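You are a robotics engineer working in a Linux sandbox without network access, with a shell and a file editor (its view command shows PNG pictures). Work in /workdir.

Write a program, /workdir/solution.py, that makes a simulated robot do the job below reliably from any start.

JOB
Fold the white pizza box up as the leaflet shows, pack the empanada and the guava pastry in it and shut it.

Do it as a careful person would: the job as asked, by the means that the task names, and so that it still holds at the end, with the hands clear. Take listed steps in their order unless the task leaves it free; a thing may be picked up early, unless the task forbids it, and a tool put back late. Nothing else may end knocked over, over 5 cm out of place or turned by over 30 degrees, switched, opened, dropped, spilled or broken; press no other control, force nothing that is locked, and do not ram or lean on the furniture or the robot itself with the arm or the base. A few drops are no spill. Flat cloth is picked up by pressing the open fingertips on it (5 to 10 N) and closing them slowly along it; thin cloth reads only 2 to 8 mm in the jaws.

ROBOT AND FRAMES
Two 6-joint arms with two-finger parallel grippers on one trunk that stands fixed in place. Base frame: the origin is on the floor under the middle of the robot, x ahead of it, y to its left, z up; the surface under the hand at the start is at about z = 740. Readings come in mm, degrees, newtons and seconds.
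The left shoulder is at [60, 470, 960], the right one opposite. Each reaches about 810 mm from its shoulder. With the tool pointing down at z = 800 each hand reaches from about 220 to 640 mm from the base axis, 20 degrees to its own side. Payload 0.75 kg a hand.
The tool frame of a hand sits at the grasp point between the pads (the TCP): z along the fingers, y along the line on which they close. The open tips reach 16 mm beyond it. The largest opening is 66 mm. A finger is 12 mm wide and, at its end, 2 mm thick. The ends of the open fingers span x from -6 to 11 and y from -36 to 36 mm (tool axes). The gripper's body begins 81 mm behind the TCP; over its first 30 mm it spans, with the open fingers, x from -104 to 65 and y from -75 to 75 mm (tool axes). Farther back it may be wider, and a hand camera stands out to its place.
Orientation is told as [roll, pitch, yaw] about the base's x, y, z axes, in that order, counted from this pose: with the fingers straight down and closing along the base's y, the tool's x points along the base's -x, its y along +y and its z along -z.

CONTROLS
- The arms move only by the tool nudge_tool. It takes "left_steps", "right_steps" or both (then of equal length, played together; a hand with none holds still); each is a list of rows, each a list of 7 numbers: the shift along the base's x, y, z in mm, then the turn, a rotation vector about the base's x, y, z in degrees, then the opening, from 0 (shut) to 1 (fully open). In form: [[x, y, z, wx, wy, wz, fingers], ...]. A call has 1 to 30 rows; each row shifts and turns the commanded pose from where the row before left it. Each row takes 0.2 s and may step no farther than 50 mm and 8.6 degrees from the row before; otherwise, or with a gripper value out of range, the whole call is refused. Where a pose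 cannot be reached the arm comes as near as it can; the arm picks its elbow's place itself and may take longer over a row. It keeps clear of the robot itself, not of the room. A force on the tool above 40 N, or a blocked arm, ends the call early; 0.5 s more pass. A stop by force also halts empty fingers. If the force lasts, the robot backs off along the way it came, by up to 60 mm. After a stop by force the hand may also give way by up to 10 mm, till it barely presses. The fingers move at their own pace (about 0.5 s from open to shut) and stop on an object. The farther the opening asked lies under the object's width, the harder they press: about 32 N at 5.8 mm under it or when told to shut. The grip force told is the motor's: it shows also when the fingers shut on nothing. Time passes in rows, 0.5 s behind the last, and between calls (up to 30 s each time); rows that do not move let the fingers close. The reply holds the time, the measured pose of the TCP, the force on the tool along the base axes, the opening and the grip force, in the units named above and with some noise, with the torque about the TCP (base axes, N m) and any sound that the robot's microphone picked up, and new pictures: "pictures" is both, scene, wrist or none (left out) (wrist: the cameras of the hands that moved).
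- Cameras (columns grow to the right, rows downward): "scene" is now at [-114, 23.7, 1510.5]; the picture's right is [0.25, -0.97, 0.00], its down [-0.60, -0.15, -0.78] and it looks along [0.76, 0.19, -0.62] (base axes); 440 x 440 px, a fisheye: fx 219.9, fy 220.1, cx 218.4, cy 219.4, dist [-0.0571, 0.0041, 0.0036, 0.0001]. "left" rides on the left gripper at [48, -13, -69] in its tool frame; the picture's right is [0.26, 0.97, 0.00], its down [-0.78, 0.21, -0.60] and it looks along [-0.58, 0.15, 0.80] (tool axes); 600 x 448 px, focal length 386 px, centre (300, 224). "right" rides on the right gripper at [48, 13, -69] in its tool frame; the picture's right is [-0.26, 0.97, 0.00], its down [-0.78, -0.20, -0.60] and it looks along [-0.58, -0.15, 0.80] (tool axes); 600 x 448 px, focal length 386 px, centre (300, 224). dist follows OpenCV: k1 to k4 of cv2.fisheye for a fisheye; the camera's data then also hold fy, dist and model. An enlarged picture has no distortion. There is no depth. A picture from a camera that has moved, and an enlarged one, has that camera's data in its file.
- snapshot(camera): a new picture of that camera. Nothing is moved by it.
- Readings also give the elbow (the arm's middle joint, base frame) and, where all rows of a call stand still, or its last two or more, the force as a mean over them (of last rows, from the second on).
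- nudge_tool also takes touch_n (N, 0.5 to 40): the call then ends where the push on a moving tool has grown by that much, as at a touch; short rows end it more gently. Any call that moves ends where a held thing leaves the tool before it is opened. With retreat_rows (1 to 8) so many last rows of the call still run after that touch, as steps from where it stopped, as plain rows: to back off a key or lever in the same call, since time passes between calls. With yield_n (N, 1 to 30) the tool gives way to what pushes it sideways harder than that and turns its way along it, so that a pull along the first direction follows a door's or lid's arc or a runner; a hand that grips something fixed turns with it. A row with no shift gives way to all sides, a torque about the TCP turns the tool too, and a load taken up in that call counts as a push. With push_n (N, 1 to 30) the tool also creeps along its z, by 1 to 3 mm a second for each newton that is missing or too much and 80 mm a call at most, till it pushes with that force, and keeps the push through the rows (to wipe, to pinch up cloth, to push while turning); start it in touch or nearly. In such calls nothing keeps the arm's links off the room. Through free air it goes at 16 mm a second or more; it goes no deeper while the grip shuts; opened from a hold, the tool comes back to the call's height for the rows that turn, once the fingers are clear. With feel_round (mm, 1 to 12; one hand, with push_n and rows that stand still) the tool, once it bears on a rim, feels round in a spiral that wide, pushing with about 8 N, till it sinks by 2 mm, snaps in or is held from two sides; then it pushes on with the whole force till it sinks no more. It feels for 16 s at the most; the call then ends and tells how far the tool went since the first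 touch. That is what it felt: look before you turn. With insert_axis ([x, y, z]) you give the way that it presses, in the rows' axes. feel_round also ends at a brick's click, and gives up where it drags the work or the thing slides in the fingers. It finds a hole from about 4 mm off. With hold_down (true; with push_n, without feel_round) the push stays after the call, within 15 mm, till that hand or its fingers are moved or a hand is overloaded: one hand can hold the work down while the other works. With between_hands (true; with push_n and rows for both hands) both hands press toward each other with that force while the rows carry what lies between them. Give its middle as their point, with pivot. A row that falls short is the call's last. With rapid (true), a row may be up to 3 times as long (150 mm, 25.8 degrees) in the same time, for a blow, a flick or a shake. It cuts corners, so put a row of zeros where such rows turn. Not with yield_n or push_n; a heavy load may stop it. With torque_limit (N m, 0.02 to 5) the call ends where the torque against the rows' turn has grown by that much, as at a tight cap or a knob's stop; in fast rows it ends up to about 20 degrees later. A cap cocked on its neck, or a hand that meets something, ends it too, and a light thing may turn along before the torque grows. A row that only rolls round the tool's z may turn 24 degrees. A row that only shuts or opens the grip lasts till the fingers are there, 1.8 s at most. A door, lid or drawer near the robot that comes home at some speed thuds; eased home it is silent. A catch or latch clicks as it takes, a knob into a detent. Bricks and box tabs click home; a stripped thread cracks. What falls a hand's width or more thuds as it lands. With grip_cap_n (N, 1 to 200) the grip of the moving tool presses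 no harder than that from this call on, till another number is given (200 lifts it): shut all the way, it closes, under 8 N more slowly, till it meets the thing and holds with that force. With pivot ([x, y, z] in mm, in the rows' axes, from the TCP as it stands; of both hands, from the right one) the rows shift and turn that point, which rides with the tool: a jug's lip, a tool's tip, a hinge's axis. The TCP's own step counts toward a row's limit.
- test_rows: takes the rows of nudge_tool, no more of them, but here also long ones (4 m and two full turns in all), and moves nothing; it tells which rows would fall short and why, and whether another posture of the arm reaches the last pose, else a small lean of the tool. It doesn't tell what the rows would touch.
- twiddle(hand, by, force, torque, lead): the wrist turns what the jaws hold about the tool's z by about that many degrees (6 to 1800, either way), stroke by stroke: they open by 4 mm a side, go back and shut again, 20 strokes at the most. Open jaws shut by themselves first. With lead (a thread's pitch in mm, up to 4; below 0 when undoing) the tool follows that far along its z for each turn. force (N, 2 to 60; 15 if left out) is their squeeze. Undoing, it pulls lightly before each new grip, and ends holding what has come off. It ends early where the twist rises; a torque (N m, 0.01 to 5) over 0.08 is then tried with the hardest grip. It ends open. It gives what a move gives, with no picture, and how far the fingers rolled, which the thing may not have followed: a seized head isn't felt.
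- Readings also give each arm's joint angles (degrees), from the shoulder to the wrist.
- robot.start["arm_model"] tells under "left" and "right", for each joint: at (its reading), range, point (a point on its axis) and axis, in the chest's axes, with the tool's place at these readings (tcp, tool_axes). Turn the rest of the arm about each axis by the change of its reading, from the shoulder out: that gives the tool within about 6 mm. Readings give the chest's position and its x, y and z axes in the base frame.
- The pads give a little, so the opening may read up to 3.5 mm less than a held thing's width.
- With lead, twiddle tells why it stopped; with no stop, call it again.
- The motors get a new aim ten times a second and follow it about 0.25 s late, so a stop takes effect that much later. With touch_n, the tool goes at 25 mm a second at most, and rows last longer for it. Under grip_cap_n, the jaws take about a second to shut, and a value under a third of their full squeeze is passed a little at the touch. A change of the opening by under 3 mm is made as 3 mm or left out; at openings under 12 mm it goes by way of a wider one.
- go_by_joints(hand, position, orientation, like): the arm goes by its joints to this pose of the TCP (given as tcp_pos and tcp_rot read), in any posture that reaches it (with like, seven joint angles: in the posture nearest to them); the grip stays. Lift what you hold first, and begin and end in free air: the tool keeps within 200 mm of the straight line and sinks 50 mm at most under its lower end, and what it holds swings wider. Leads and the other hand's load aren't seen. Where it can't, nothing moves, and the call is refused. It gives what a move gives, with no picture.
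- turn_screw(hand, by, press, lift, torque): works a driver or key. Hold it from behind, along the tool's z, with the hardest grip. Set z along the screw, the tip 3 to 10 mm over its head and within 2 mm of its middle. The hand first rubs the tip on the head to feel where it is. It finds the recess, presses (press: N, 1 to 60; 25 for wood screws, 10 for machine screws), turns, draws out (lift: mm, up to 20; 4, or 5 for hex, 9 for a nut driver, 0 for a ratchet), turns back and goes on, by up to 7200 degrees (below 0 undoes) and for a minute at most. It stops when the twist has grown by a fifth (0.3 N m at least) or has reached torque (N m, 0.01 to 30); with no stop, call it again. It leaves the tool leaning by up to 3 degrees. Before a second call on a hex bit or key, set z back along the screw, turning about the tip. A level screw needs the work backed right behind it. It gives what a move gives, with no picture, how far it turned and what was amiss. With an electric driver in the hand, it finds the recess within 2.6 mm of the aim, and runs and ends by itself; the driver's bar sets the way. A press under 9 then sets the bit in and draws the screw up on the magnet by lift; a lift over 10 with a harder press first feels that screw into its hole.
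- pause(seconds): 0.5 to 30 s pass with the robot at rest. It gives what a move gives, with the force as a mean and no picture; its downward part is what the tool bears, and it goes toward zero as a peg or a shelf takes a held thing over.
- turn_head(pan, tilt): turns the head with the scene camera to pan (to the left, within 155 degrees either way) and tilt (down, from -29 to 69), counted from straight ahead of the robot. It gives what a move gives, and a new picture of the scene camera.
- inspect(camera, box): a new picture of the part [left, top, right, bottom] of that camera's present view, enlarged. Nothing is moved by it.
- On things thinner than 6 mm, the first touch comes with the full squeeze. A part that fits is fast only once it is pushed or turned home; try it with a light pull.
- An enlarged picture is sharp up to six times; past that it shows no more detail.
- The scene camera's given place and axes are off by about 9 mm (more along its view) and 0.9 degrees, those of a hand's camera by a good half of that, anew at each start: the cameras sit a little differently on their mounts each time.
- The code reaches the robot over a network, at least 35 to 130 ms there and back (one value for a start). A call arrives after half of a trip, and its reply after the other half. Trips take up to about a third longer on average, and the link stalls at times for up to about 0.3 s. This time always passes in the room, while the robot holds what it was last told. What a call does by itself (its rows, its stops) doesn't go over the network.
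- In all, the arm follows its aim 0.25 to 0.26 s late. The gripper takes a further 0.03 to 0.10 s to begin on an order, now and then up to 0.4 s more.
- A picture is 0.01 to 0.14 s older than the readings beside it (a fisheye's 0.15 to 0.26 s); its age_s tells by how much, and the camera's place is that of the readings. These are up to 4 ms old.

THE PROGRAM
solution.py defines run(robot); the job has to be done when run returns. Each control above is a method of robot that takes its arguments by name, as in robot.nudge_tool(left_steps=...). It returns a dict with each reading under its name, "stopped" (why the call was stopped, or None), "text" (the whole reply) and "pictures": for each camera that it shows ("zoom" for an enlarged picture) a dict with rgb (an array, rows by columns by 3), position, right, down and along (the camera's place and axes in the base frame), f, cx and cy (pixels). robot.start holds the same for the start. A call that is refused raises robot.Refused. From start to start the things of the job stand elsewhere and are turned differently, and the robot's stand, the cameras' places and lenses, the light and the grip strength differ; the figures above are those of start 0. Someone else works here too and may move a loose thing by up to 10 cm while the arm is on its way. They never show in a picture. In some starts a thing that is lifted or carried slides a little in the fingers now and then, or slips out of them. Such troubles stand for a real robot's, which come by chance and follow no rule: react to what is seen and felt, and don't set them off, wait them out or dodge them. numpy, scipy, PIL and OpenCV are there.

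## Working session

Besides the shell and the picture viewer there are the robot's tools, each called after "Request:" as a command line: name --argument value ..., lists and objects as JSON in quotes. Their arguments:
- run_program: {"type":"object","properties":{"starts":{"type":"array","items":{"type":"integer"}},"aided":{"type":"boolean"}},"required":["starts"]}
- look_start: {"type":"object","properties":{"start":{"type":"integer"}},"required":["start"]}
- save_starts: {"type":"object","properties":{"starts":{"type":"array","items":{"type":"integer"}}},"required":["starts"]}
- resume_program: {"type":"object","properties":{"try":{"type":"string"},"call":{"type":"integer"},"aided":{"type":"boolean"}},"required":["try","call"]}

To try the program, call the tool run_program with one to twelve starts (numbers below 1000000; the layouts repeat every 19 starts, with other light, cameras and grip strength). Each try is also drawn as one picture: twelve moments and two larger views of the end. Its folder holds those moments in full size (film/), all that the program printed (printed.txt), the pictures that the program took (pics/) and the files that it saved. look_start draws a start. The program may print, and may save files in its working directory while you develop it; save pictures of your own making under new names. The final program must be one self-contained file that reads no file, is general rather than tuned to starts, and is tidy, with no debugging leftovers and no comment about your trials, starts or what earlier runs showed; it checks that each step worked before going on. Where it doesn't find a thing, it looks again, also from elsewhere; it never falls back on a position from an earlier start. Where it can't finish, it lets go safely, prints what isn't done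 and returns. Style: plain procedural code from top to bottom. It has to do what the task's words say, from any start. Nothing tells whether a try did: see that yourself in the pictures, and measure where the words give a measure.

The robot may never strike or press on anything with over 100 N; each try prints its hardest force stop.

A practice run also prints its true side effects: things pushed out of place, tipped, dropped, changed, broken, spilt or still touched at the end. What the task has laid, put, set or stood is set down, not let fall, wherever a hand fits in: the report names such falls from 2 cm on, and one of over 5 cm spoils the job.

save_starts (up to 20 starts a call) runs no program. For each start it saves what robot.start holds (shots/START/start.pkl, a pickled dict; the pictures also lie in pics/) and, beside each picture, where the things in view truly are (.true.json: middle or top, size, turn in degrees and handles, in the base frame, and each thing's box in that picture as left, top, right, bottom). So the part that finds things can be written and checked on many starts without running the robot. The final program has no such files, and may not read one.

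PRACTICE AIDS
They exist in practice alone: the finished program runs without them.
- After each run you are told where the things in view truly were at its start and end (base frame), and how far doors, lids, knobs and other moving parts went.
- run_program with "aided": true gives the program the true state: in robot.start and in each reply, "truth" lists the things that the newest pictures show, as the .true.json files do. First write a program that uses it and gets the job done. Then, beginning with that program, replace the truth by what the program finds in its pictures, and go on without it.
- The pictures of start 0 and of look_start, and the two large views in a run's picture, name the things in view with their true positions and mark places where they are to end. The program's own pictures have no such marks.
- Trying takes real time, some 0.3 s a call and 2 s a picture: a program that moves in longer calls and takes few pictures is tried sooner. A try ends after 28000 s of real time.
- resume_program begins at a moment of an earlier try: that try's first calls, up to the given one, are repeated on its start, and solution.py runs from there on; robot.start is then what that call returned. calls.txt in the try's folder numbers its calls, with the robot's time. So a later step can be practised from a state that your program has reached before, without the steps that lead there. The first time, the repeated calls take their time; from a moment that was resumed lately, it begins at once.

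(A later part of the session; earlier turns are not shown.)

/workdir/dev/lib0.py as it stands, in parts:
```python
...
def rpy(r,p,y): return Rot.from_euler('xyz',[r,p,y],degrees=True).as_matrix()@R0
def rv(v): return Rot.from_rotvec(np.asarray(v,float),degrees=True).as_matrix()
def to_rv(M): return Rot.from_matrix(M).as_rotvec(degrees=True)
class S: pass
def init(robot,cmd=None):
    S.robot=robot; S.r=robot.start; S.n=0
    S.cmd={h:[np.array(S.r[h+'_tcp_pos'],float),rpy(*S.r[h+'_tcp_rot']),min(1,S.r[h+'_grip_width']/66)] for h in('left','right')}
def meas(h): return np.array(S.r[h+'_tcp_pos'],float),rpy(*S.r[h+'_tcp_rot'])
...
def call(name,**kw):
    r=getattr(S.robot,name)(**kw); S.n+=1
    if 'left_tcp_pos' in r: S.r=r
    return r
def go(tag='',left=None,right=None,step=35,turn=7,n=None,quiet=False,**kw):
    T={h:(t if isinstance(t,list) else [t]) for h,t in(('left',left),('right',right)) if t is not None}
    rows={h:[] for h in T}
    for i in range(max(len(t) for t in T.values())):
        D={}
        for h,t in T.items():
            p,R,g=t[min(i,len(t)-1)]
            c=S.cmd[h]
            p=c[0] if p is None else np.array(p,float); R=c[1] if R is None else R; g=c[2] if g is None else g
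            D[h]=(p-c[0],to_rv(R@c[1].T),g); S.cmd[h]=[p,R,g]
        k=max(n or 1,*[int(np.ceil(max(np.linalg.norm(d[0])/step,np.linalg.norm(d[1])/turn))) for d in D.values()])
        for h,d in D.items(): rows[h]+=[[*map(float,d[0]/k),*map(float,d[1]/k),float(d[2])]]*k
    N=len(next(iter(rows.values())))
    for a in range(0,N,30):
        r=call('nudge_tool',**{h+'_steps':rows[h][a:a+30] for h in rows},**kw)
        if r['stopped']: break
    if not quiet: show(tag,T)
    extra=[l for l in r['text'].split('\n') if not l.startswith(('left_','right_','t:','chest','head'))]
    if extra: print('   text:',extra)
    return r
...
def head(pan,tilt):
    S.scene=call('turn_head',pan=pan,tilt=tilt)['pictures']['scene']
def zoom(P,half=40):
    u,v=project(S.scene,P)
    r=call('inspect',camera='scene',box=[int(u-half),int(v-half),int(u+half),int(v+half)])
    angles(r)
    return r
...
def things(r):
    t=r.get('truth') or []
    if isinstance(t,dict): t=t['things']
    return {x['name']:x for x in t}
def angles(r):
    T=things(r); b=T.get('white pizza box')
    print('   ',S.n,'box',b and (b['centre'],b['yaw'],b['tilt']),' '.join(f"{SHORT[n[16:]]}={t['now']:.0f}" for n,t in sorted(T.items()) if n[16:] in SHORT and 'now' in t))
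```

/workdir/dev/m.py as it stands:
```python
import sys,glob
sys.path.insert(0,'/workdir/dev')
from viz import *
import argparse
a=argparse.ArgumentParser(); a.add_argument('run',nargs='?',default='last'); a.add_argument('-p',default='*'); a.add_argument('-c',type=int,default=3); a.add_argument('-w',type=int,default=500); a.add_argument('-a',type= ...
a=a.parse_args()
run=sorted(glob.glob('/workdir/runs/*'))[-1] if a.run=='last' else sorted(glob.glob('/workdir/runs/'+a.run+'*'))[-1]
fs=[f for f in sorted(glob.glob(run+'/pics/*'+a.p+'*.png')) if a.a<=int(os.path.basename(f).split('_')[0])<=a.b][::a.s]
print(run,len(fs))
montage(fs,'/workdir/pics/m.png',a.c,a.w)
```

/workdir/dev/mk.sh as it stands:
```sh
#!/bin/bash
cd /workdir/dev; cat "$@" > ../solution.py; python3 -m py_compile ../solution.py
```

Request:
run_program --starts '[9]' --aided true

```text
start 9: the program ran to its end; ended at 31 s after 29 calls; force stops 0; side effects: none; picture: runs/003_start9/film.png
truly, at the start (base frame, mm): white pizza box middle [366.0, 150.0, 741.0], turned -13.0 degrees; empanada middle [306.0, -184.0, 755.0], turned -84.0 degrees; white pizza box inside top [367.0, 152.0, 743.0], turned -13.0 degrees; guava pastry middle [406.0, -183.0, 755.0], turned -94.0 degrees; small baking sheet middle [356.0, -184.0, 744.0], turned -90.0 degrees; white pizza box inner wall middle [330.0, -11.0, 741.0], turned to 0.0 degrees (shut 90.0, open 0.0); white pizza box wall top middle [336.0, 16.0, 741.0], turned to -0.0 degrees (shut 90.0, open 0.0); white pizza box front wall middle [342.0, 42.0, 741.0], turned to -0.0 degrees (shut 90.0, open 0.0); white pizza box right front ear middle [444.0, 17.0, 741.0], turned to -0.0 degrees (shut 90.0, open 0.0); white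 pizza box left side middle [263.0, 174.0, 741.0], turned to 0.0 degrees (shut 90.0, open 0.0); white pizza box left front ear middle [239.0, 64.0, 741.0], turned to -0.0 degrees (shut 90.0, open 0.0); white pizza box back wall middle [391.0, 258.0, 741.0], turned to -0.0 degrees (shut 90.0, open 0.0); white pizza box right side middle [469.0, 127.0, 741.0], turned to 0.0 degrees (shut 90.0, open 0.0); white pizza box left back ear middle [288.0, 281.0, 741.0], turned to 0.0 degrees (shut 90.0, open 0.0); white pizza box right back ear middle [494.0, 235.0, 741.0], turned to 0.0 degrees (shut 90.0, open 0.0); white pizza box lid middle [414.0, 361.0, 741.0], turned to 0.0 degrees (shut 90.0, open 0.0)
truly, at the end (base frame, mm): white pizza box middle [366.0, 150.0, 741.0], turned -13.0 degrees; empanada middle [306.0, -184.0, 755.0], turned -84.0 degrees; white pizza box inside top [367.0, 152.0, 743.0], turned -13.0 degrees; guava pastry middle [406.0, -183.0, 755.0], turned -94.0 degrees; white pizza box front wall middle [342.0, 42.0, 741.0], turned to -0.0 degrees (shut 90.0, open 0.0); white pizza box wall top middle [336.0, 16.0, 741.0], turned to -0.0 degrees (shut 90.0, open 0.0); white pizza box right front ear middle [444.0, 17.0, 741.0], turned to -0.0 degrees (shut 90.0, open 0.0); white pizza box inner wall middle [330.0, -11.0, 741.0], turned to 0.0 degrees (shut 90.0, open 0.0); white pizza box right side middle [469.0, 127.0, 741.0], turned to 0.0 degrees (shut 90.0, open 0.0); white pizza box left front ear middle [239.0, 64.0, 741.0], turned to -0.0 degrees (shut 90.0, open 0.0); white pizza box left lid wing middle [322.0, 386.0, 741.0], turned to 0.0 degrees (shut 90.0, open 0.0); white pizza box lid middle [414.0, 361.0, 741.0], turned to 0.0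 degrees (shut 90.0, open 0.0); white pizza box left side middle [263.0, 174.0, 741.0], turned to 0.0 degrees (shut 90.0, open 0.0); white pizza box lid flap middle [437.0, 460.0, 741.0], turned to 0.0 degrees (shut 90.0, open 0.0); white pizza box left back ear middle [288.0, 281.0, 741.0], turned to 0.0 degrees (shut 90.0, open 0.0); small baking sheet middle [356.0, -184.0, 744.0], turned -90.0 degrees
truly, parts that move: white pizza box inner wall turns from 90 (shut) to 0 (open) degrees: 0 at the start, 0 to 0 on the way, 0 at the end; white pizza box wall top turns from 90 (shut) to 0 (open) degrees: -0 at the start, -0 to -0 on the way, -0 at the end; white pizza box front wall turns from 90 (shut) to 0 (open) degrees: -0 at the start, -0 to -0 on the way, -0 at the end; white pizza box right front ear turns from 90 (shut) to 0 (open) degrees: -0 at the start, -0 to -0 on the way, -0 at the end; white pizza box left side turns from 90 (shut) to 0 (open) degrees: 0 at the start, 0 to 0 on the way, 0 at the end; white pizza box left front ear turns from 90 (shut) to 0 (open) degrees: -0 at the start, -0 to -0 on the way, -0 at the end; white pizza box back wall turns from 90 (shut) to 0 (open) degrees: -0 at the start, -0 to -0 on the way, -0 at the end; white pizza box right side turns from 90 (shut) to 0 (open) degrees: 0 at the start, 0 to 0 on the way, 0 at the end
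10.0, -230.0]"]
16 [0, 3, 0] r p [329.8 -49.8 901.4] err [-0.2 -2.8  1.4] rerr [0. 0. 0.] F [ -5.6 -10.5  -1.4] w 65.9 gf 0.0 stop: None
   text: ["right joints allow a turn about the tool's z of: [110.0, -230.0]"]
17 [0, 3, 0] r p [329.8 -47.3 901.7] err [-0.2 -3.3  1.7] rerr [ 0.1 -0.1  0. ] F [ -6.5 -10.3  -1.6] w 65.9 gf 0.0 stop: None
   text: ["right joints allow a turn about the tool's z of: [110.0, -230.0]"]
18 [0, -3, 0] r p [329.8 -47.2 901.7] err [-0.2 -0.2  1.7] rerr [ 0.1 -0.1  0. ] F [1.6 4.2 3. ] w 65.9 gf 0.2 stop: None
   text: ["right joints allow a turn about the tool's z of: [110.0, -230.0]"]
19 [0, -3, 0] r p [328.7 -49.9 897.6] err [-1.3  0.1 -2.4] rerr [-0.4  0.2 -0.1] F [3.  6.3 1.7] w 65.9 gf 0.1 stop: None
   text: ["right joints allow a turn about the tool's z of: [110.0, -230.0]"]
20 b r p [369.9  28.4 899.7] err [-10.1 -21.6  -0.3] rerr [ -0.1   1.  -17.3] F [-5.1 -7.9  0.2] w 65.9 gf 0.0 stop: None
   text: ['right hand out of reach, approached as far as the arm can: row 11 (row 11: the arm is stretched; short by 5.0 mm and 3.0 degrees)', "right joints allow a turn about the tool's z of: [190.0, -160.0]"]
    21 box ([366.0, 150.0, 741.0], -13.0, 0) BW=-0 FW=-0 IW=0 LFE=-0 LW=0 LS=0 LID=0 RBE=0 RFE=-0 RS=0 WT=-0
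22 c r p [388.8  28.4 947.9] err [-11.2 -21.6  -2.1] rerr [ 11.4  -0.1 -11.3] F [ -4.5 -12.8  -1.1] w 65.9 gf 0.0 stop: None
   text: ["right joints allow a turn about the tool's z of: [70.0, -270.0]"]
    23 box ([366.0, 150.0, 741.0], -13.0, 0) FW=-0 IW=0 LBE=0 LFE=-0 LW=0 LS=0 LID=0 FLAP=0 RFE=-0 RS=0 WT=-0
24 c r p [389.3  27.9 948.5] err [-10.7 -22.1  -1.5] rerr [ 11.7  -0.4 -11.7] F [-2.3 -7.3 -0.1] w 0.0 gf 25.7 stop: None
   text: ["right joints allow a turn about the tool's z of: [70.0, -270.0]"]
    25 box ([366.0, 150.0, 741.0], -13.0, 0) FW=-0 IW=0 LBE=0 LFE=-0 LW=0 LS=0 LID=0 FLAP=0 RFE=-0 RS=0 WT=-0
26 c r p [389.8  30.7 947.6] err [-10.2 -19.3  -2.4] rerr [ -0.5  12.  -11.6] F [1.6 3.9 1.9] w 0.0 gf 25.8 stop: None
   text: ["right joints allow a turn about the tool's z of: [140.0, -200.0]"]
    27 box ([366.0, 150.0, 741.0], -13.0, 0) FW=-0 IW=0 LBE=0 LFE=-0 LW=0 LS=0 LID=0 FLAP=0 RFE=-0 RS=0 WT=-0
28 c r p [388.8  31.  948.1] err [-11.2 -19.   -1.9] rerr [ -0.2  12.4 -11.5] F [-3.4 -1.7 -1.8] w 65.9 gf 0.1 stop: None
   text: ["right joints allow a turn about the tool's z of: [140.0, -200.0]"]
    29 box ([366.0, 150.0, 741.0], -13.0, 0) FW=-0 IW=0 LBE=0 LFE=-0 LW=0 LS=0 LID=0 FLAP=0 RFE=-0 RS=0 WT=-0
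```

```bash
cd /workdir; r=$(ls -d runs/* | tail -1); cut -c1-250 $r/printed.txt; python3 dev/m.py -c 4 -w 480 -a 2
```

```text
[{'name': 'white pizza box', 'centre': [366.0, 150.0, 741.0], 'size': [163.0, 173.0, 3.0], 'yaw': -13.0, 'tilt': 0, 'foot_top_z': [740.0, 743.0]}, {'name': 'empanada', 'centre': [306.0, -184.0, 755.0], 'size': [110.0, 56.0, 22.0], 'yaw': -84.0, 'tilt
2 zero r p [ 325.4 -139.9  993.1] err [0.2 0.1 0.1] rerr [0. 0. 0.] F [-1.8 -2.6 -1. ] w 65.9 gf 0.0 stop: None
   text: ["right joints allow a turn about the tool's z of: [120.0, -220.0]"]
3 zero r p [ 325.5 -139.9  993.2] err [0.3 0.1 0.2] rerr [ 0.1 -0.  -0. ] F [-2.  -2.6 -0.9] w 65.9 gf 0.0 stop: None
   text: ["right joints allow a turn about the tool's z of: [120.0, -220.0]"]
4 a l p [ 329.5  399.1 1002.6] err [-0.5 -0.9  2.6] rerr [-0.4  0.8 -0.1] F [ 9.  -2.3  2.9] w 65.9 gf 0.0 stop: None
4 a r p [329.3 -54.8 902.6] err [-0.7 -4.8  2.6] rerr [-0.2  0.2  0. ] F [ -6.4 -10.9  -0.7] w 65.9 gf 0.1 stop: None
   text: ["left joints allow a turn about the tool's z of: [180.0, -160.0]", "right joints allow a turn about the tool's z of: [110.0, -230.0]"]
5 zero r p [329.  -54.  902.1] err [-1.  -4.   2.1] rerr [-0.1  0.1  0. ] F [ -6.3 -10.9  -0.1] w 65.9 gf 0.0 stop: None
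   text: ["right joints allow a turn about the tool's z of: [110.0, -230.0]"]
6 zero r p [329.1 -53.7 902.2] err [-0.9 -3.7  2.2] rerr [-0.1  0.1  0. ] F [-5.8 -8.4 -0.5] w 65.9 gf 0.1 stop: None
   text: ["right joints allow a turn about the tool's z of: [110.0, -230.0]"]
    7 box ([366.0, 150.0, 741.0], -13.0, 0) FW=-0 IW=0 LBE=0 LFE=-0 LW=0 LS=0 LID=0 FLAP=0 RFE=-0 RS=0 WT=-0
8 [0, 0, -3] r p [329.8 -52.7 901.3] err [-0.2 -2.7  4.3] rerr [ 0.1 -0.1  0. ] F [-2.5 -4.4  0.9] w 65.9 gf 0.1 stop: None
   text: ["right joints allow a turn about the tool's z of: [110.0, -230.0]"]
9 [0, 0, -3] r p [330.5 -51.1 899.5] err [ 0.5 -1.1  5.5] rerr [ 0.4 -0.2  0. ] F [ 0.1 -0.8  3.8] w 65.9 gf 0.1 stop: None
   text: ["right joints allow a turn about the tool's z of: [110.0, -230.0]"]
10 [0, 0, 3] r p [330.4 -51.2 899. ] err [ 0.4 -1.2  2. ] rerr [ 0.3 -0.2  0. ] F [-2.9 -3.   0.7] w 65.9 gf 0.1 stop: None
   text: ["right joints allow a turn about the tool's z of: [110.0, -230.0]"]
11 [0, 0, 3] r p [329.5 -52.6 898.9] err [-0.5 -2.6 -1.1] rerr [-0.1  0.1  0. ] F [-3.8 -7.2 -0.9] w 65.9 gf 0.0 stop: None
   text: ["right joints allow a turn about the tool's z of: [110.0, -230.0]"]
12 [3, 0, 0] r p [331.  -51.7 902. ] err [-2.  -1.7  2. ] rerr [0.1 0.  0. ] F [ -7.3 -10.9  -1.3] w 65.9 gf 0.0 stop: None
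   text: ["right joints allow a turn about the tool's z of: [110.0, -230.0]"]
13 [3, 0, 0] r p [334.  -52.1 902.2] err [-2.  -2.1  2.2] rerr [ 0.1 -0.1 -0.1] F [ -7.7 -11.3  -1.7] w 65.9 gf 0.1 stop: None
   text: ["right joints allow a turn about the tool's z of: [110.0, -230.0]"]
14 [-3, 0, 0] r p [333.5 -51.9 902. ] err [ 0.5 -1.9  2. ] rerr [ 0.1 -0.1  0. ] F [0.6 1.2 2.7] w 65.9 gf 0.0 stop: None
   text: ["right joints allow a turn about the tool's z of: [110.0, -230.0]"]
15 [-3, 0, 0] r p [330.9 -51.3 900.9] err [ 0.9 -1.3  0.9] rerr [-0.1  0.   0. ] F [2.9 4.1 1.8] w 65.9 gf 0.1 stop: None
   text: ["right joints allow a turn about the tool's z of: [110.0, -230.0]"]
16 [0, 3, 0] r p [329.8 -49.8 901.4] err [-0.2 -2.8  1.4] rerr [0. 0. 0.] F [ -5.6 -10.5  -1.4] w 65.9 gf 0.0 stop: None
   text: ["right joints allow a turn about the tool's z of: [110.0, -230.0]"]
17 [0, 3, 0] r p [329.8 -47.3 901.7] err [-0.2 -3.3  1.7] rerr [ 0.1 -0.1  0. ] F [ -6.5 -10.3  -1.6] w 65.9 gf 0.0 stop: None
   text: ["right joints allow a turn about the tool's z of: [110.0, -230.0]"]
18 [0, -3, 0] r p [329.8 -47.2 901.7] err [-0.2 -0.2  1.7] rerr [ 0.1 -0.1  0. ] F [1.6 4.2 3. ] w 65.9 gf 0.2 stop: None
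   text: ["right joints allow a turn about the tool's z of: [110.0, -230.0]"]
19 [0, -3, 0] r p [328.7 -49.9 897.6] err [-1.3  0.1 -2.4] rerr [-0.4  0.2 -0.1] F [3.  6.3 1.7] w 65.9 gf 0.1 stop: None
   text: ["right joints allow a turn about the tool's z of: [110.0, -230.0]"]
20 b r p [369.9  28.4 899.7] err [-10.1 -21.6  -0.3] rerr [ -0.1   1.  -17.3] F [-5.1 -7.9  0.2] w 65.9 gf 0.0 stop: None
   text: ['right hand out of reach, approached as far as the arm can: row 11 (row 11: the arm is stretched; short by 5.0 mm and 3.0 degrees)', "right joints allow a turn about the tool's z of: [190.0, -160.0]"]
    21 box ([366.0, 150.0, 741.0], -13.0, 0) BW=-0 FW=-0 IW=0 LFE=-0 LW=0 LS=0 LID=0 RBE=0 RFE=-0 RS=0 WT=-0
22 c r p [388.8  28.4 947.9] err [-11.2 -21.6  -2.1] rerr [ 11.4  -0.1 -11.3] F [ -4.5 -12.8  -1.1] w 65.9 gf 0.0 stop: None
   text: ["right joints allow a turn about the tool's z of: [70.0, -270.0]"]
    23 box ([366.0, 150.0, 741.0], -13.0, 0) FW=-0 IW=0 LBE=0 LFE=-0 LW=0 LS=0 LID=0 FLAP=0 RFE=-0 RS=0 WT=-0
24 c r p [389.3  27.9 948.5] err [-10.7 -22.1  -1.5] rerr [ 11.7  -0.4 -11.7] F [-2.3 -7.3 -0.1] w 0.0 gf 25.7 stop: None
   text: ["right joints allow a turn about the tool's z of: [70.0, -270.0]"]
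    25 box ([366.0, 150.0, 741.0], -13.0, 0) FW=-0 IW=0 LBE=0 LFE=-0 LW=0 LS=0 LID=0 FLAP=0 RFE=-0 RS=0 WT=-0
26 c r p [389.8  30.7 947.6] err [-10.2 -19.3  -2.4] rerr [ -0.5  12.  -11.6] F [1.6 3.9 1.9] w 0.0 gf 25.8 stop: None
   text: ["right joints allow a turn about the tool's z of: [140.0, -200.0]"]
    27 box ([366.0, 150.0, 741.0], -13.0, 0) FW=-0 IW=0 LBE=0 LFE=-0 LW=0 LS=0 LID=0 FLAP=0 RFE=-0 RS=0 WT=-0
28 c r p [388.8  31.  948.1] err [-11.2 -19.   -1.9] rerr [ -0.2  12.4 -11.5] F [-3.4 -1.7 -1.8] w 65.9 gf 0.1 stop: None
   text: ["right joints allow a turn about the tool's z of: [140.0, -200.0]"]
    29 box ([366.0, 150.0, 741.0], -13.0, 0) FW=-0 IW=0 LBE=0 LFE=-0 LW=0 LS=0 LID=0 FLAP=0 RFE=-0 RS=0 WT=-0
/workdir/runs/003_start9 11
```

View /workdir/pics/m.png

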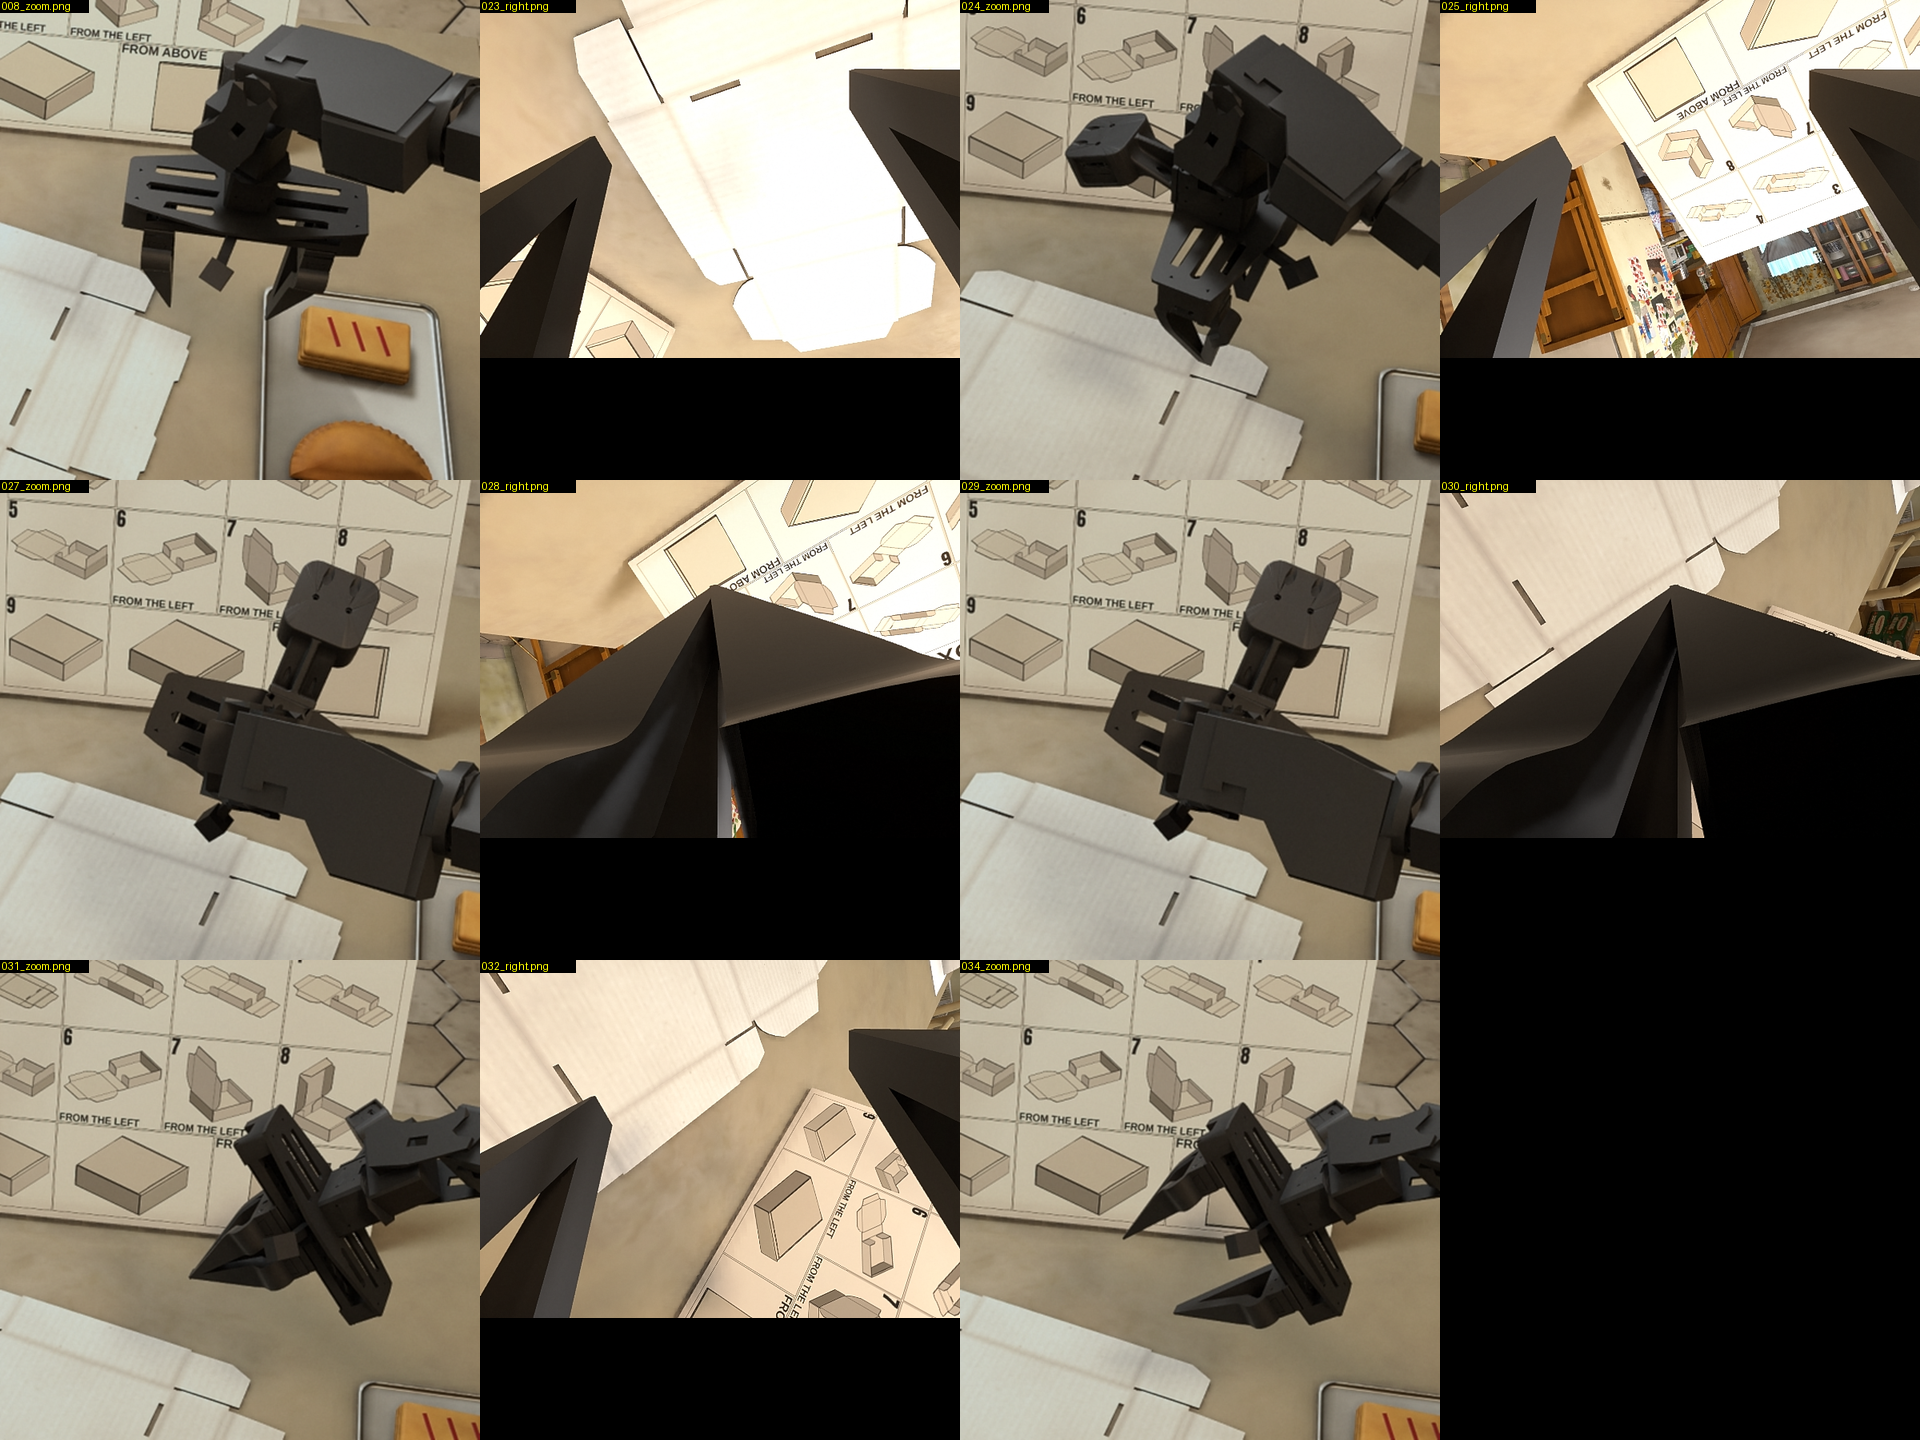

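```bash
cd /workdir; python3 - <<'E'
s=open('dev/lib0.py').read()
s=s.replace("class S: pass","class S: pass\ndef print(*a):\n    with open('log.txt','a') as f: f.write(' '.join(map(str,a))+'\\n')")
s=s.replace("if not l.startswith(('left_','right_','t:','chest','head'))]","if not l.startswith(('left_','right_','t:','chest','head','left joints','right joints'))]")
s+='''
def boxframe(r=None):
    b=things(r or S.r)['white pizza box']
    S.c=np.array([b['centre'][0],b['centre'][1],740.]); S.B=rv([0,0,b['yaw']])
def W(u,v,z): return S.c+S.B@np.array([u,v,z],float)
def tool(lean,yaw):
    """lean: (deg toward +u, deg toward +v) that the fingers point; yaw about the vertical first"""
    return S.B@rv([lean[1],-lean[0],0])@rpy(0,0,yaw)
def tip(P,R,g,side=0):
    return (np.asarray(P)-R@np.array([2.5,side*(33*g+1),16]),R,g)
def resync(h):
    S.cmd[h][0],S.cmd[h][1]=meas(h)
'''
open('dev/lib0.py','w').write(s)
E
cat > dev/e2.py <<'E'
def run(robot):
    init(robot); boxframe()
    head(0,55)
    RL=tool((0,-30),0)
    RR=tool((0,25),90)
    go('pre',left=tip(W(-20,60,60),RL,0),right=tip(W(145,-50,60),RR,1,-1))
    go('down',left=tip(W(-20,60,15),RL,0),right=tip(W(145,-50,15),RR,1,-1),pictures='wrist')
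    for z in (10,6,3,0,-3,-6):
        go('z%d'%z,left=tip(W(-20,60,z-2),RL,0),right=tip(W(145,-50,z),RR,1,-1))
    call('snapshot',camera='right')
    zoom(W(100,-30,20),36)
    go('z',right=tip(W(145,-50,-3),RR,1,-1))
    for u in (138,132,126,120):
        go('u%d'%u,right=tip(W(u,-50,-3),RR,1,-1),step=3,pictures='wrist')
        angles(S.r)
    for a in (10,20,35,50):
        go('a%d'%a,right=tip(W(81.5+39*np.cos(np.radians(a)),-50,39*np.sin(np.radians(a))),RR,1,-1),step=3,pictures='wrist')
        angles(S.r)
    zoom(W(100,-30,20),36)
E
dev/mk.sh lib0.py e2.py
cat > dev/l.sh <<'E'
#!/bin/bash
r=$(ls -d /workdir/runs/${1}* | tail -1); echo $r; cut -c1-220 $r/log.txt
E
chmod +x dev/l.sh
```

```text
(no output)
```

Request:
run_program --starts '[8]' --aided true

```text
start 8: the program ran to its end; ended at 22 s after 21 calls; force stops 0; side effects: takeout is still touched; picture: runs/004_start8/film.png
truly, at the start (base frame, mm): white pizza box middle [331.0, 32.0, 741.0], turned -17.0 degrees; empanada middle [445.0, -243.0, 755.0], turned 108.0 degrees; white pizza box inside top [332.0, 33.0, 743.0], turned -17.0 degrees; guava pastry middle [348.0, -264.0, 755.0], turned 98.0 degrees; white pizza box right side middle [432.0, 1.0, 741.0], turned to 0.0 degrees (shut 90.0, open 0.0); white pizza box front wall middle [299.0, -74.0, 741.0], turned to -0.0 degrees (shut 90.0, open 0.0); white pizza box right front ear middle [400.0, -107.0, 741.0], turned to -0.0 degrees (shut 90.0, open 0.0); white pizza box wall top middle [291.0, -101.0, 741.0], turned to -0.0 degrees (shut 90.0, open 0.0); white pizza box back wall middle [363.0, 138.0, 741.0], turned to -0.0 degrees (shut 90.0, open 0.0); white pizza box left side middle [230.0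, 62.0, 741.0], turned to 0.0 degrees (shut 90.0, open 0.0); white pizza box inner wall middle [283.0, -126.0, 741.0], turned to 0.0 degrees (shut 90.0, open 0.0); white pizza box right back ear middle [464.0, 106.0, 741.0], turned to 0.0 degrees (shut 90.0, open 0.0); white pizza box left back ear middle [262.0, 168.0, 741.0], turned to 0.0 degrees (shut 90.0, open 0.0); small baking sheet middle [396.0, -253.0, 744.0], turned 102.0 degrees; white pizza box lid middle [394.0, 239.0, 741.0], turned to 0.0 degrees (shut 90.0, open 0.0); white pizza box right lid wing middle [487.0, 214.0, 741.0], turned to 0.0 degrees (shut 90.0, open 0.0)
truly, at the end (base frame, mm): white pizza box middle [332.0, 33.0, 741.0], turned -17.0 degrees; empanada middle [445.0, -243.0, 755.0], turned 108.0 degrees; white pizza box inside top [333.0, 35.0, 743.0], turned -17.0 degrees; guava pastry middle [348.0, -264.0, 755.0], turned 98.0 degrees; white pizza box back wall middle [365.0, 139.0, 741.0], turned to 0.0 degrees (shut 90.0, open 0.0); white pizza box right front ear middle [401.0, -105.0, 742.0], turned to 0.0 degrees (shut 90.0, open 0.0); white pizza box right side middle [434.0, 3.0, 741.0], turned to 0.0 degrees (shut 90.0, open 0.0); white pizza box front wall middle [300.0, -73.0, 742.0], turned to 0.0 degrees (shut 90.0, open 0.0); white pizza box left back ear middle [264.0, 170.0, 742.0], turned to 0.0 degrees (shut 90.0, open 0.0); white pizza box wall top middle [292.0, -99.0, 742.0], turned to -0.0 degrees (shut 90.0, open 0.0); white pizza box left side middle [231.0, 64.0, 741.0], turned to 0.0 degrees (shut 90.0, open 0.0); white pizza box inner wall middle [284.0, -125.0, 742.0], turned to -0.0 degrees (shut 90.0, open 0.0); white pizza box right back ear middle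 [465.0, 108.0, 742.0], turned to 0.0 degrees (shut 90.0, open 0.0); white pizza box lid middle [396.0, 240.0, 742.0], turned to -0.0 degrees (shut 90.0, open 0.0); white pizza box left lid wing middle [305.0, 271.0, 741.0], turned to 0.0 degrees (shut 90.0, open 0.0); white pizza box right lid wing middle [488.0, 215.0, 742.0], turned to 0.0 degrees (shut 90.0, open 0.0)
truly, parts that move: white pizza box right side turns from 90 (shut) to 0 (open) degrees: 0 at the start, 0 to 0 on the way, 0 at the end; white pizza box front wall turns from 90 (shut) to 0 (open) degrees: -0 at the start, -0 to -0 on the way, 0 at the end; white pizza box right front ear turns from 90 (shut) to 0 (open) degrees: -0 at the start, -0 to -0 on the way, 0 at the end; white pizza box wall top turns from 90 (shut) to 0 (open) degrees: -0 at the start, -0 to -0 on the way, -0 at the end; white pizza box back wall turns from 90 (shut) to 0 (open) degrees: -0 at the start, -0 to -0 on the way, 0 at the end; white pizza box left side turns from 90 (shut) to 0 (open) degrees: 0 at the start, 0 to 0 on the way, 0 at the end; white pizza box inner wall turns from 90 (shut) to 0 (open) degrees: 0 at the start, 0 to 0 on the way, -0 at the end; white pizza box right back ear turns from 90 (shut) to 0 (open) degrees: 0 at the start, 0 to 0 on the way, 0 at the end
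```

```bash
cd /workdir; dev/l.sh; python3 dev/m.py -c 4 -w 400 -a 2
```

```text
/workdir/runs/004_start8
2 pre l p [334.5 100.2 825.3] err [ 0.4 -1.9 11.4] rerr [-0.9 -0.2  0.1] F [ 1.8 -1.4  3.6] w 0.0 gf 25.7 stop: None
2 pre r p [416.2 -58.  815.8] err [-5.  -5.4  0.2] rerr [-0.2  1.1 -0.2] F [-8.3 -9.7  2.3] w 66.0 gf 0.0 stop: None
3 down l p [333.2 102.4 779.9] err [-0.9  0.3 11. ] rerr [-1.1 -0.1  0.2] F [ 1.4 -0.6  4.1] w 0.0 gf 25.8 stop: None
3 down r p [418.2 -54.7 771.6] err [-3.  -2.1  1. ] rerr [0.1 0.7 0.4] F [-2.9 -2.2  3.7] w 66.0 gf 0.1 stop: None
4 z10 l p [332.7 102.7 773.2] err [-1.4  0.6 11.3] rerr [-1.   0.   0.3] F [ 1.4 -1.3  4.4] w 0.0 gf 25.7 stop: None
4 z10 r p [418.2 -54.6 766.5] err [-3.  -2.   0.9] rerr [0.1 0.7 0.3] F [-3.2 -2.9  4.6] w 66.0 gf 0.0 stop: None
5 z6 l p [332.6 103.  768.7] err [-1.5  0.9 10.8] rerr [-1.1 -0.1  0.3] F [ 1.2 -0.9  4.6] w 0.0 gf 25.9 stop: None
5 z6 r p [417.7 -54.9 761.6] err [-3.5 -2.3  0. ] rerr [0.1 0.7 0.4] F [-4.9 -4.1  3.9] w 66.0 gf 0.0 stop: None
6 z3 l p [331.7 103.5 764.1] err [-2.4  1.4  9.2] rerr [-0.9  0.1  0.1] F [-2.6  1.8  3.8] w 0.0 gf 26.0 stop: None
6 z3 r p [418.4 -54.3 761.6] err [-2.8 -1.7  3. ] rerr [0.3 0.7 0.4] F [-4.1 -4.3  6.5] w 66.0 gf 0.0 stop: None
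7 z0 l p [331.7 103.4 761.7] err [-2.4  1.3  9.8] rerr [-1.  0. -0.] F [-1.2 -0.3  4. ] w 0.0 gf 25.4 stop: None
7 z0 r p [418.9 -53.2 761.7] err [-2.3 -0.6  6.1] rerr [0.6 0.4 0.5] F [-1.3 -0.4  7.4] w 66.0 gf 0.3 stop: None
8 z-3 l p [331.2 103.8 758.6] err [-2.9  1.7  9.7] rerr [-1.   0.1  0.1] F [-2.6  2.1  4.1] w 0.0 gf 25.3 stop: None
8 z-3 r p [419.1 -52.9 761.4] err [-2.1 -0.3  8.8] rerr [0.8 0.3 0.4] F [-5.7 -6.4 11.5] w 66.0 gf 0.0 stop: None
9 z-6 l p [331.3 103.7 756.1] err [-2.8  1.6 10.2] rerr [-1.   0.1  0.1] F [-4.8  5.9  7.7] w 0.0 gf 25.1 stop: None
9 z-6 r p [419.6 -52.6 761. ] err [-1.6 -0.  11.4] rerr [0.9 0.4 0.3] F [ -9.1 -10.6  16.6] w 66.0 gf 0.1 stop: None
    11 box ([333.0, 34.0, 741.0], -17.0, 0) BW=0 FW=0 IW=-0 LBE=0 LW=-0 LS=-0 LID=-0 RBE=0 RFE=0 RW=0 RS=0 WT=-0
12 z r p [419.8 -52.5 761. ] err [-1.4  0.1  8.4] rerr [1.  0.3 0.4] F [-4.8 -5.7 11.8] w 66.0 gf 0.1 stop: None
13 u138 r p [419.8 -52.8 761. ] err [ 5.3 -2.3  8.4] rerr [ 1.   0.2 -0.1] F [ 4.7 -0.6 13.9] w 66.0 gf 0.1 stop: None
    13 box ([333.0, 34.0, 741.0], -17.0, 0) BW=0 FW=0 IW=-0 LBE=0 LW=-0 LS=0 LID=-0 RBE=0 RFE=0 RW=0 RS=0 WT=-0
14 u132 r p [419.3 -53.1 761.1] err [10.5 -4.3  8.5] rerr [ 1.2 -0.3 -0.7] F [10.   1.8 10.6] w 65.5 gf 0.0 stop: None
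    14 box ([333.0, 34.0, 741.0], -17.0, 0) BW=0 FW=0 IW=-0 LBE=0 LW=-0 LS=0 LID=-0 RBE=0 RFE=0 RW=0 RS=0 WT=-0
15 u126 r p [418.9 -53.7 761.5] err [15.9 -6.7  8.9] rerr [ 1.3 -0.6 -1.4] F [14.7  3.7  8. ] w 64.9 gf 0.1 stop: None
    15 box ([333.0, 34.0, 741.0], -17.0, 0) BW=0 FW=0 IW=-0 LBE=0 LW=-0 LS=0 LID=-0 RBE=0 RFE=0 RW=0 RS=0 WT=-0
16 u120 r p [414.4 -51.4 761.9] err [17.1 -6.1  9.3] rerr [ 1.4 -0.5 -1.5] F [14.5  4.4  7.8] w 64.9 gf 0.0 stop: None
    16 box ([333.0, 34.0, 741.0], -17.0, 0) BW=0 FW=0 IW=-0 LBE=0 LW=-0 LS=0 LID=-0 RBE=0 RFE=0 RW=0 RS=0 WT=-0
17 a10 r p [406.1 -49.1 761.5] err [ 8.9 -3.9 -0.8] rerr [ 0.8  0.1 -1. ] F [11.7  7.   1.7] w 65.5 gf 0.1 stop: None
    17 box ([333.0, 34.0, 741.0], -17.0, 0) BW=0 FW=0 IW=-0 LBE=0 LW=-0 LS=0 LID=-0 RBE=0 RFE=0 RW=0 RS=0 WT=-0
18 a20 r p [400.3 -48.8 761.4] err [ 4.8 -4.1 -7.5] rerr [ 0.2  0.6 -0.6] F [11.   7.  -1.1] w 65.6 gf 0.0 stop: None
    18 box ([333.0, 34.0, 741.0], -17.0, 0) BW=0 FW=0 IW=-0 LBE=0 LW=-0 LS=0 LID=-0 RBE=0 RFE=0 RW=0 RS=0 WT=-0
19 a35 r p [388.9 -49.8 761.4] err [ -2.1  -6.5 -16.5] rerr [-0.8  1.4  0.1] F [ 9.6  8.4 -6. ] w 66.0 gf 0.0 stop: None
    19 box ([332.0, 33.0, 741.0], -17.0, 0) BW=0 FW=0 IW=-0 LBE=0 LW=-0 LS=0 LID=-0 RBE=0 RFE=0 RW=0 RS=0 WT=-0
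20 a50 r p [381.8 -48.2 767.8] err [ -2.7  -6.9 -17.6] rerr [-1.   1.6  0.2] F [ 7.9  9.2 -7.7] w 66.0 gf 0.0 stop: None
    20 box ([332.0, 33.0, 741.0], -17.0, 0) BW=0 FW=0 IW=-0 LBE=0 LW=0 LS=0 LID=-0 RBE=0 RFE=0 RW=0 RS=0 WT=-0
    21 box ([332.0, 33.0, 741.0], -17.0, 0) BW=0 FW=0 IW=-0 LBE=0 LW=0 LS=0 LID=-0 RBE=0 RFE=0 RW=0 RS=0 WT=-0
/workdir/runs/004_start8 13
```

View /workdir/pics/m.png

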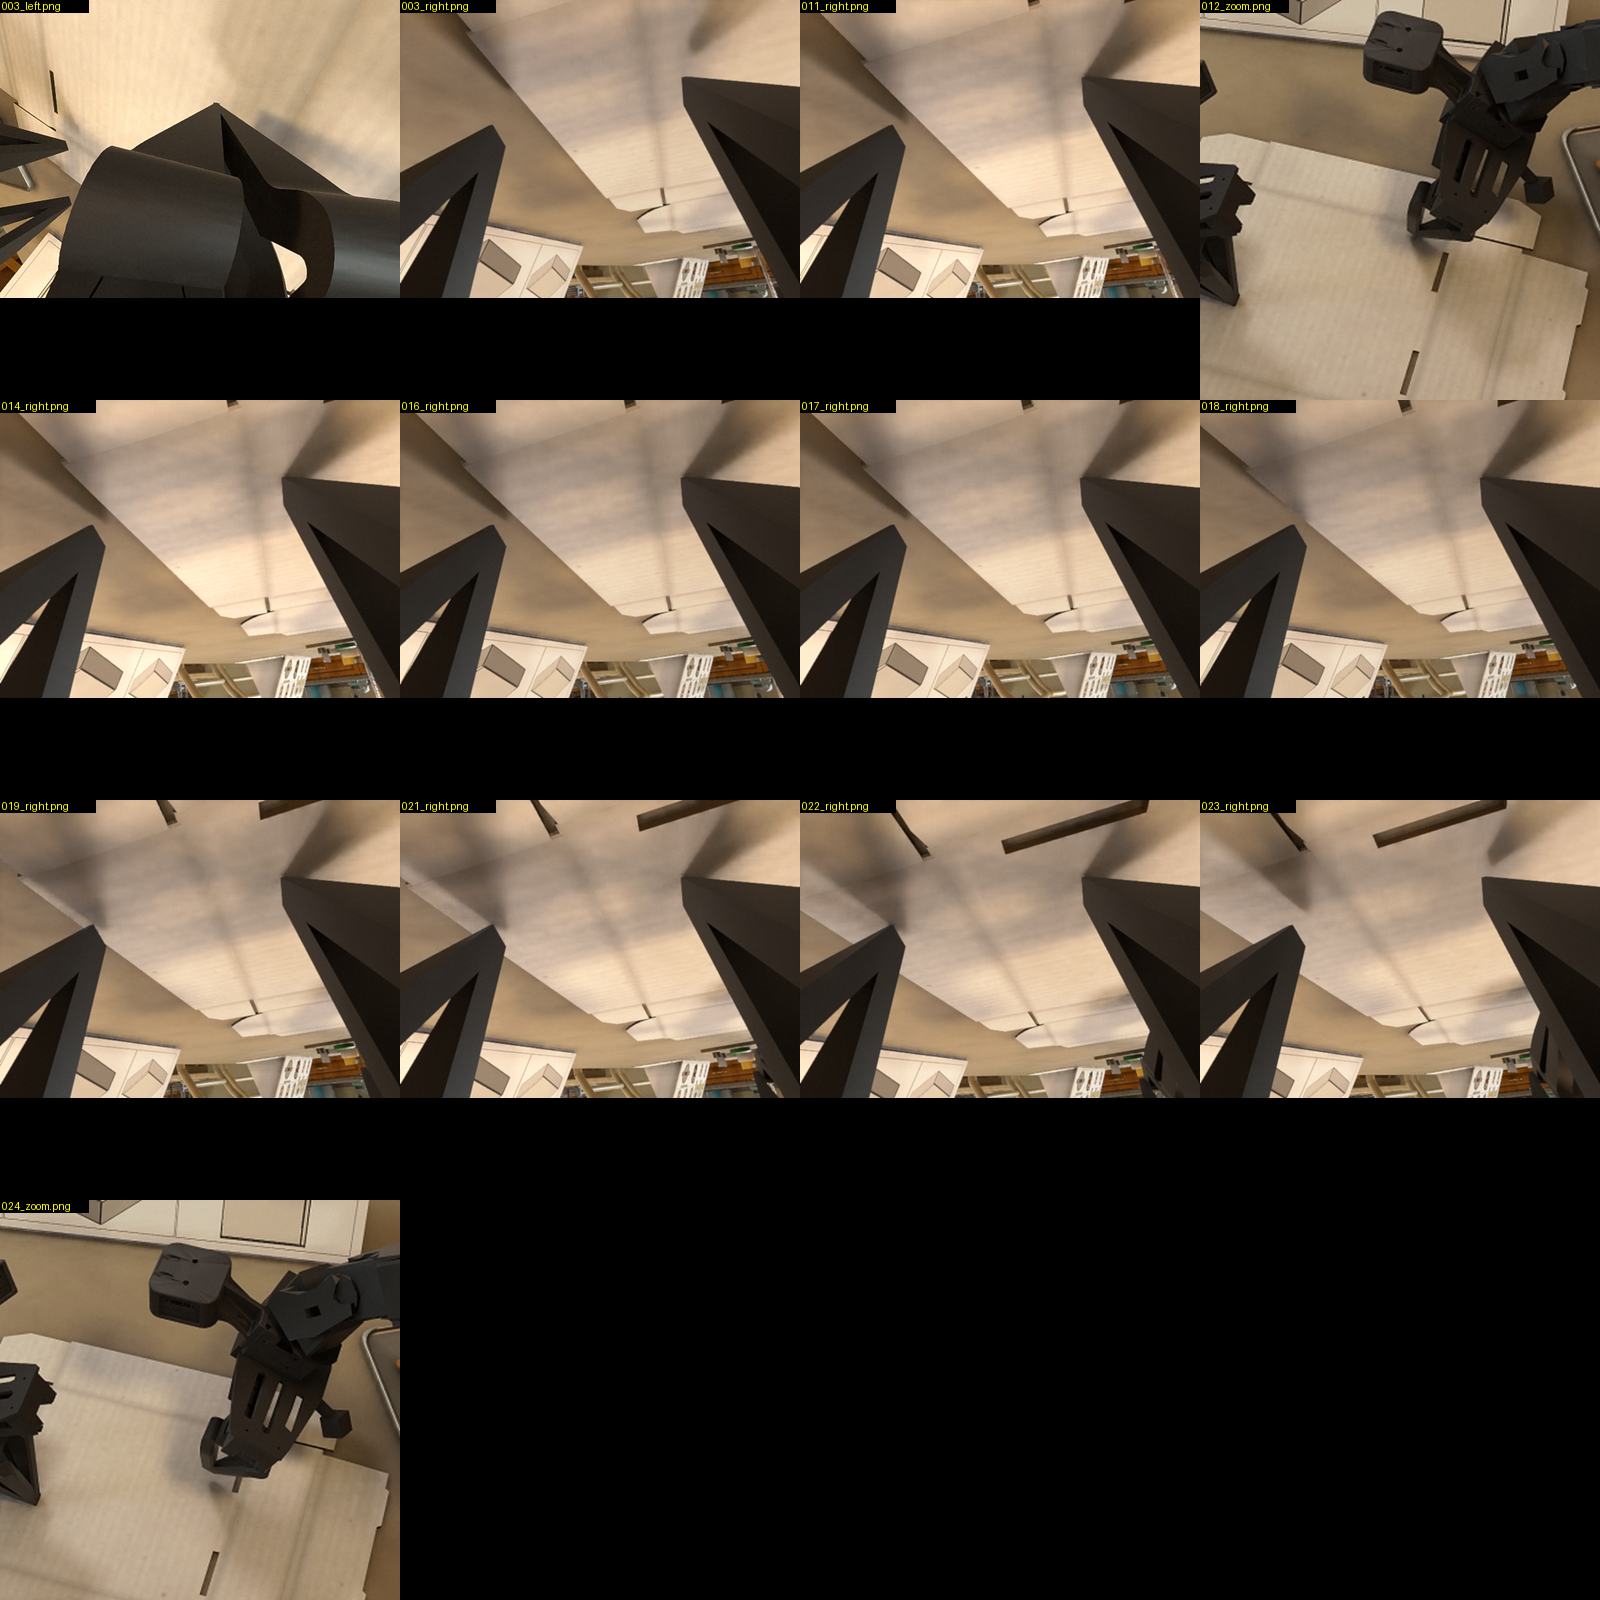

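```bash
cd /workdir; cat > dev/e2.py <<'E'
def run(robot):
    init(robot); boxframe()
    head(0,55)
    RL=tool((0,-30),0)
    RR=tool((-18,25),90)
    go('pre',left=tip(W(-20,60,60),RL,0),right=tip(W(145,-50,60),RR,1,-1))
    go('down',left=tip(W(-20,60,15),RL,0),right=tip(W(145,-50,15),RR,1,-1),pictures='wrist')
    for z in (6,0,-6):
        go('z%d'%z,left=tip(W(-20,60,z-14),RL,0),right=tip(W(145,-50,z),RR,1,-1))
    zoom(W(100,-30,20),36)
    go('z',right=tip(W(145,-50,0),RR,1,-1))
    for u in (132,122,116,110):
        go('u%d'%u,right=tip(W(u,-50,0),RR,1,-1),step=3,pictures='wrist')
        angles(S.r)
    for u,z in ((110,10),(110,20),(106,30),(100,40),(90,50)):
        go('a%d'%z,right=tip(W(u,-50,z),RR,1,-1),step=3,pictures='wrist')
        angles(S.r)
    zoom(W(100,-30,20),36)
E
dev/mk.sh lib0.py e2.py
```

```text
(no output)
```

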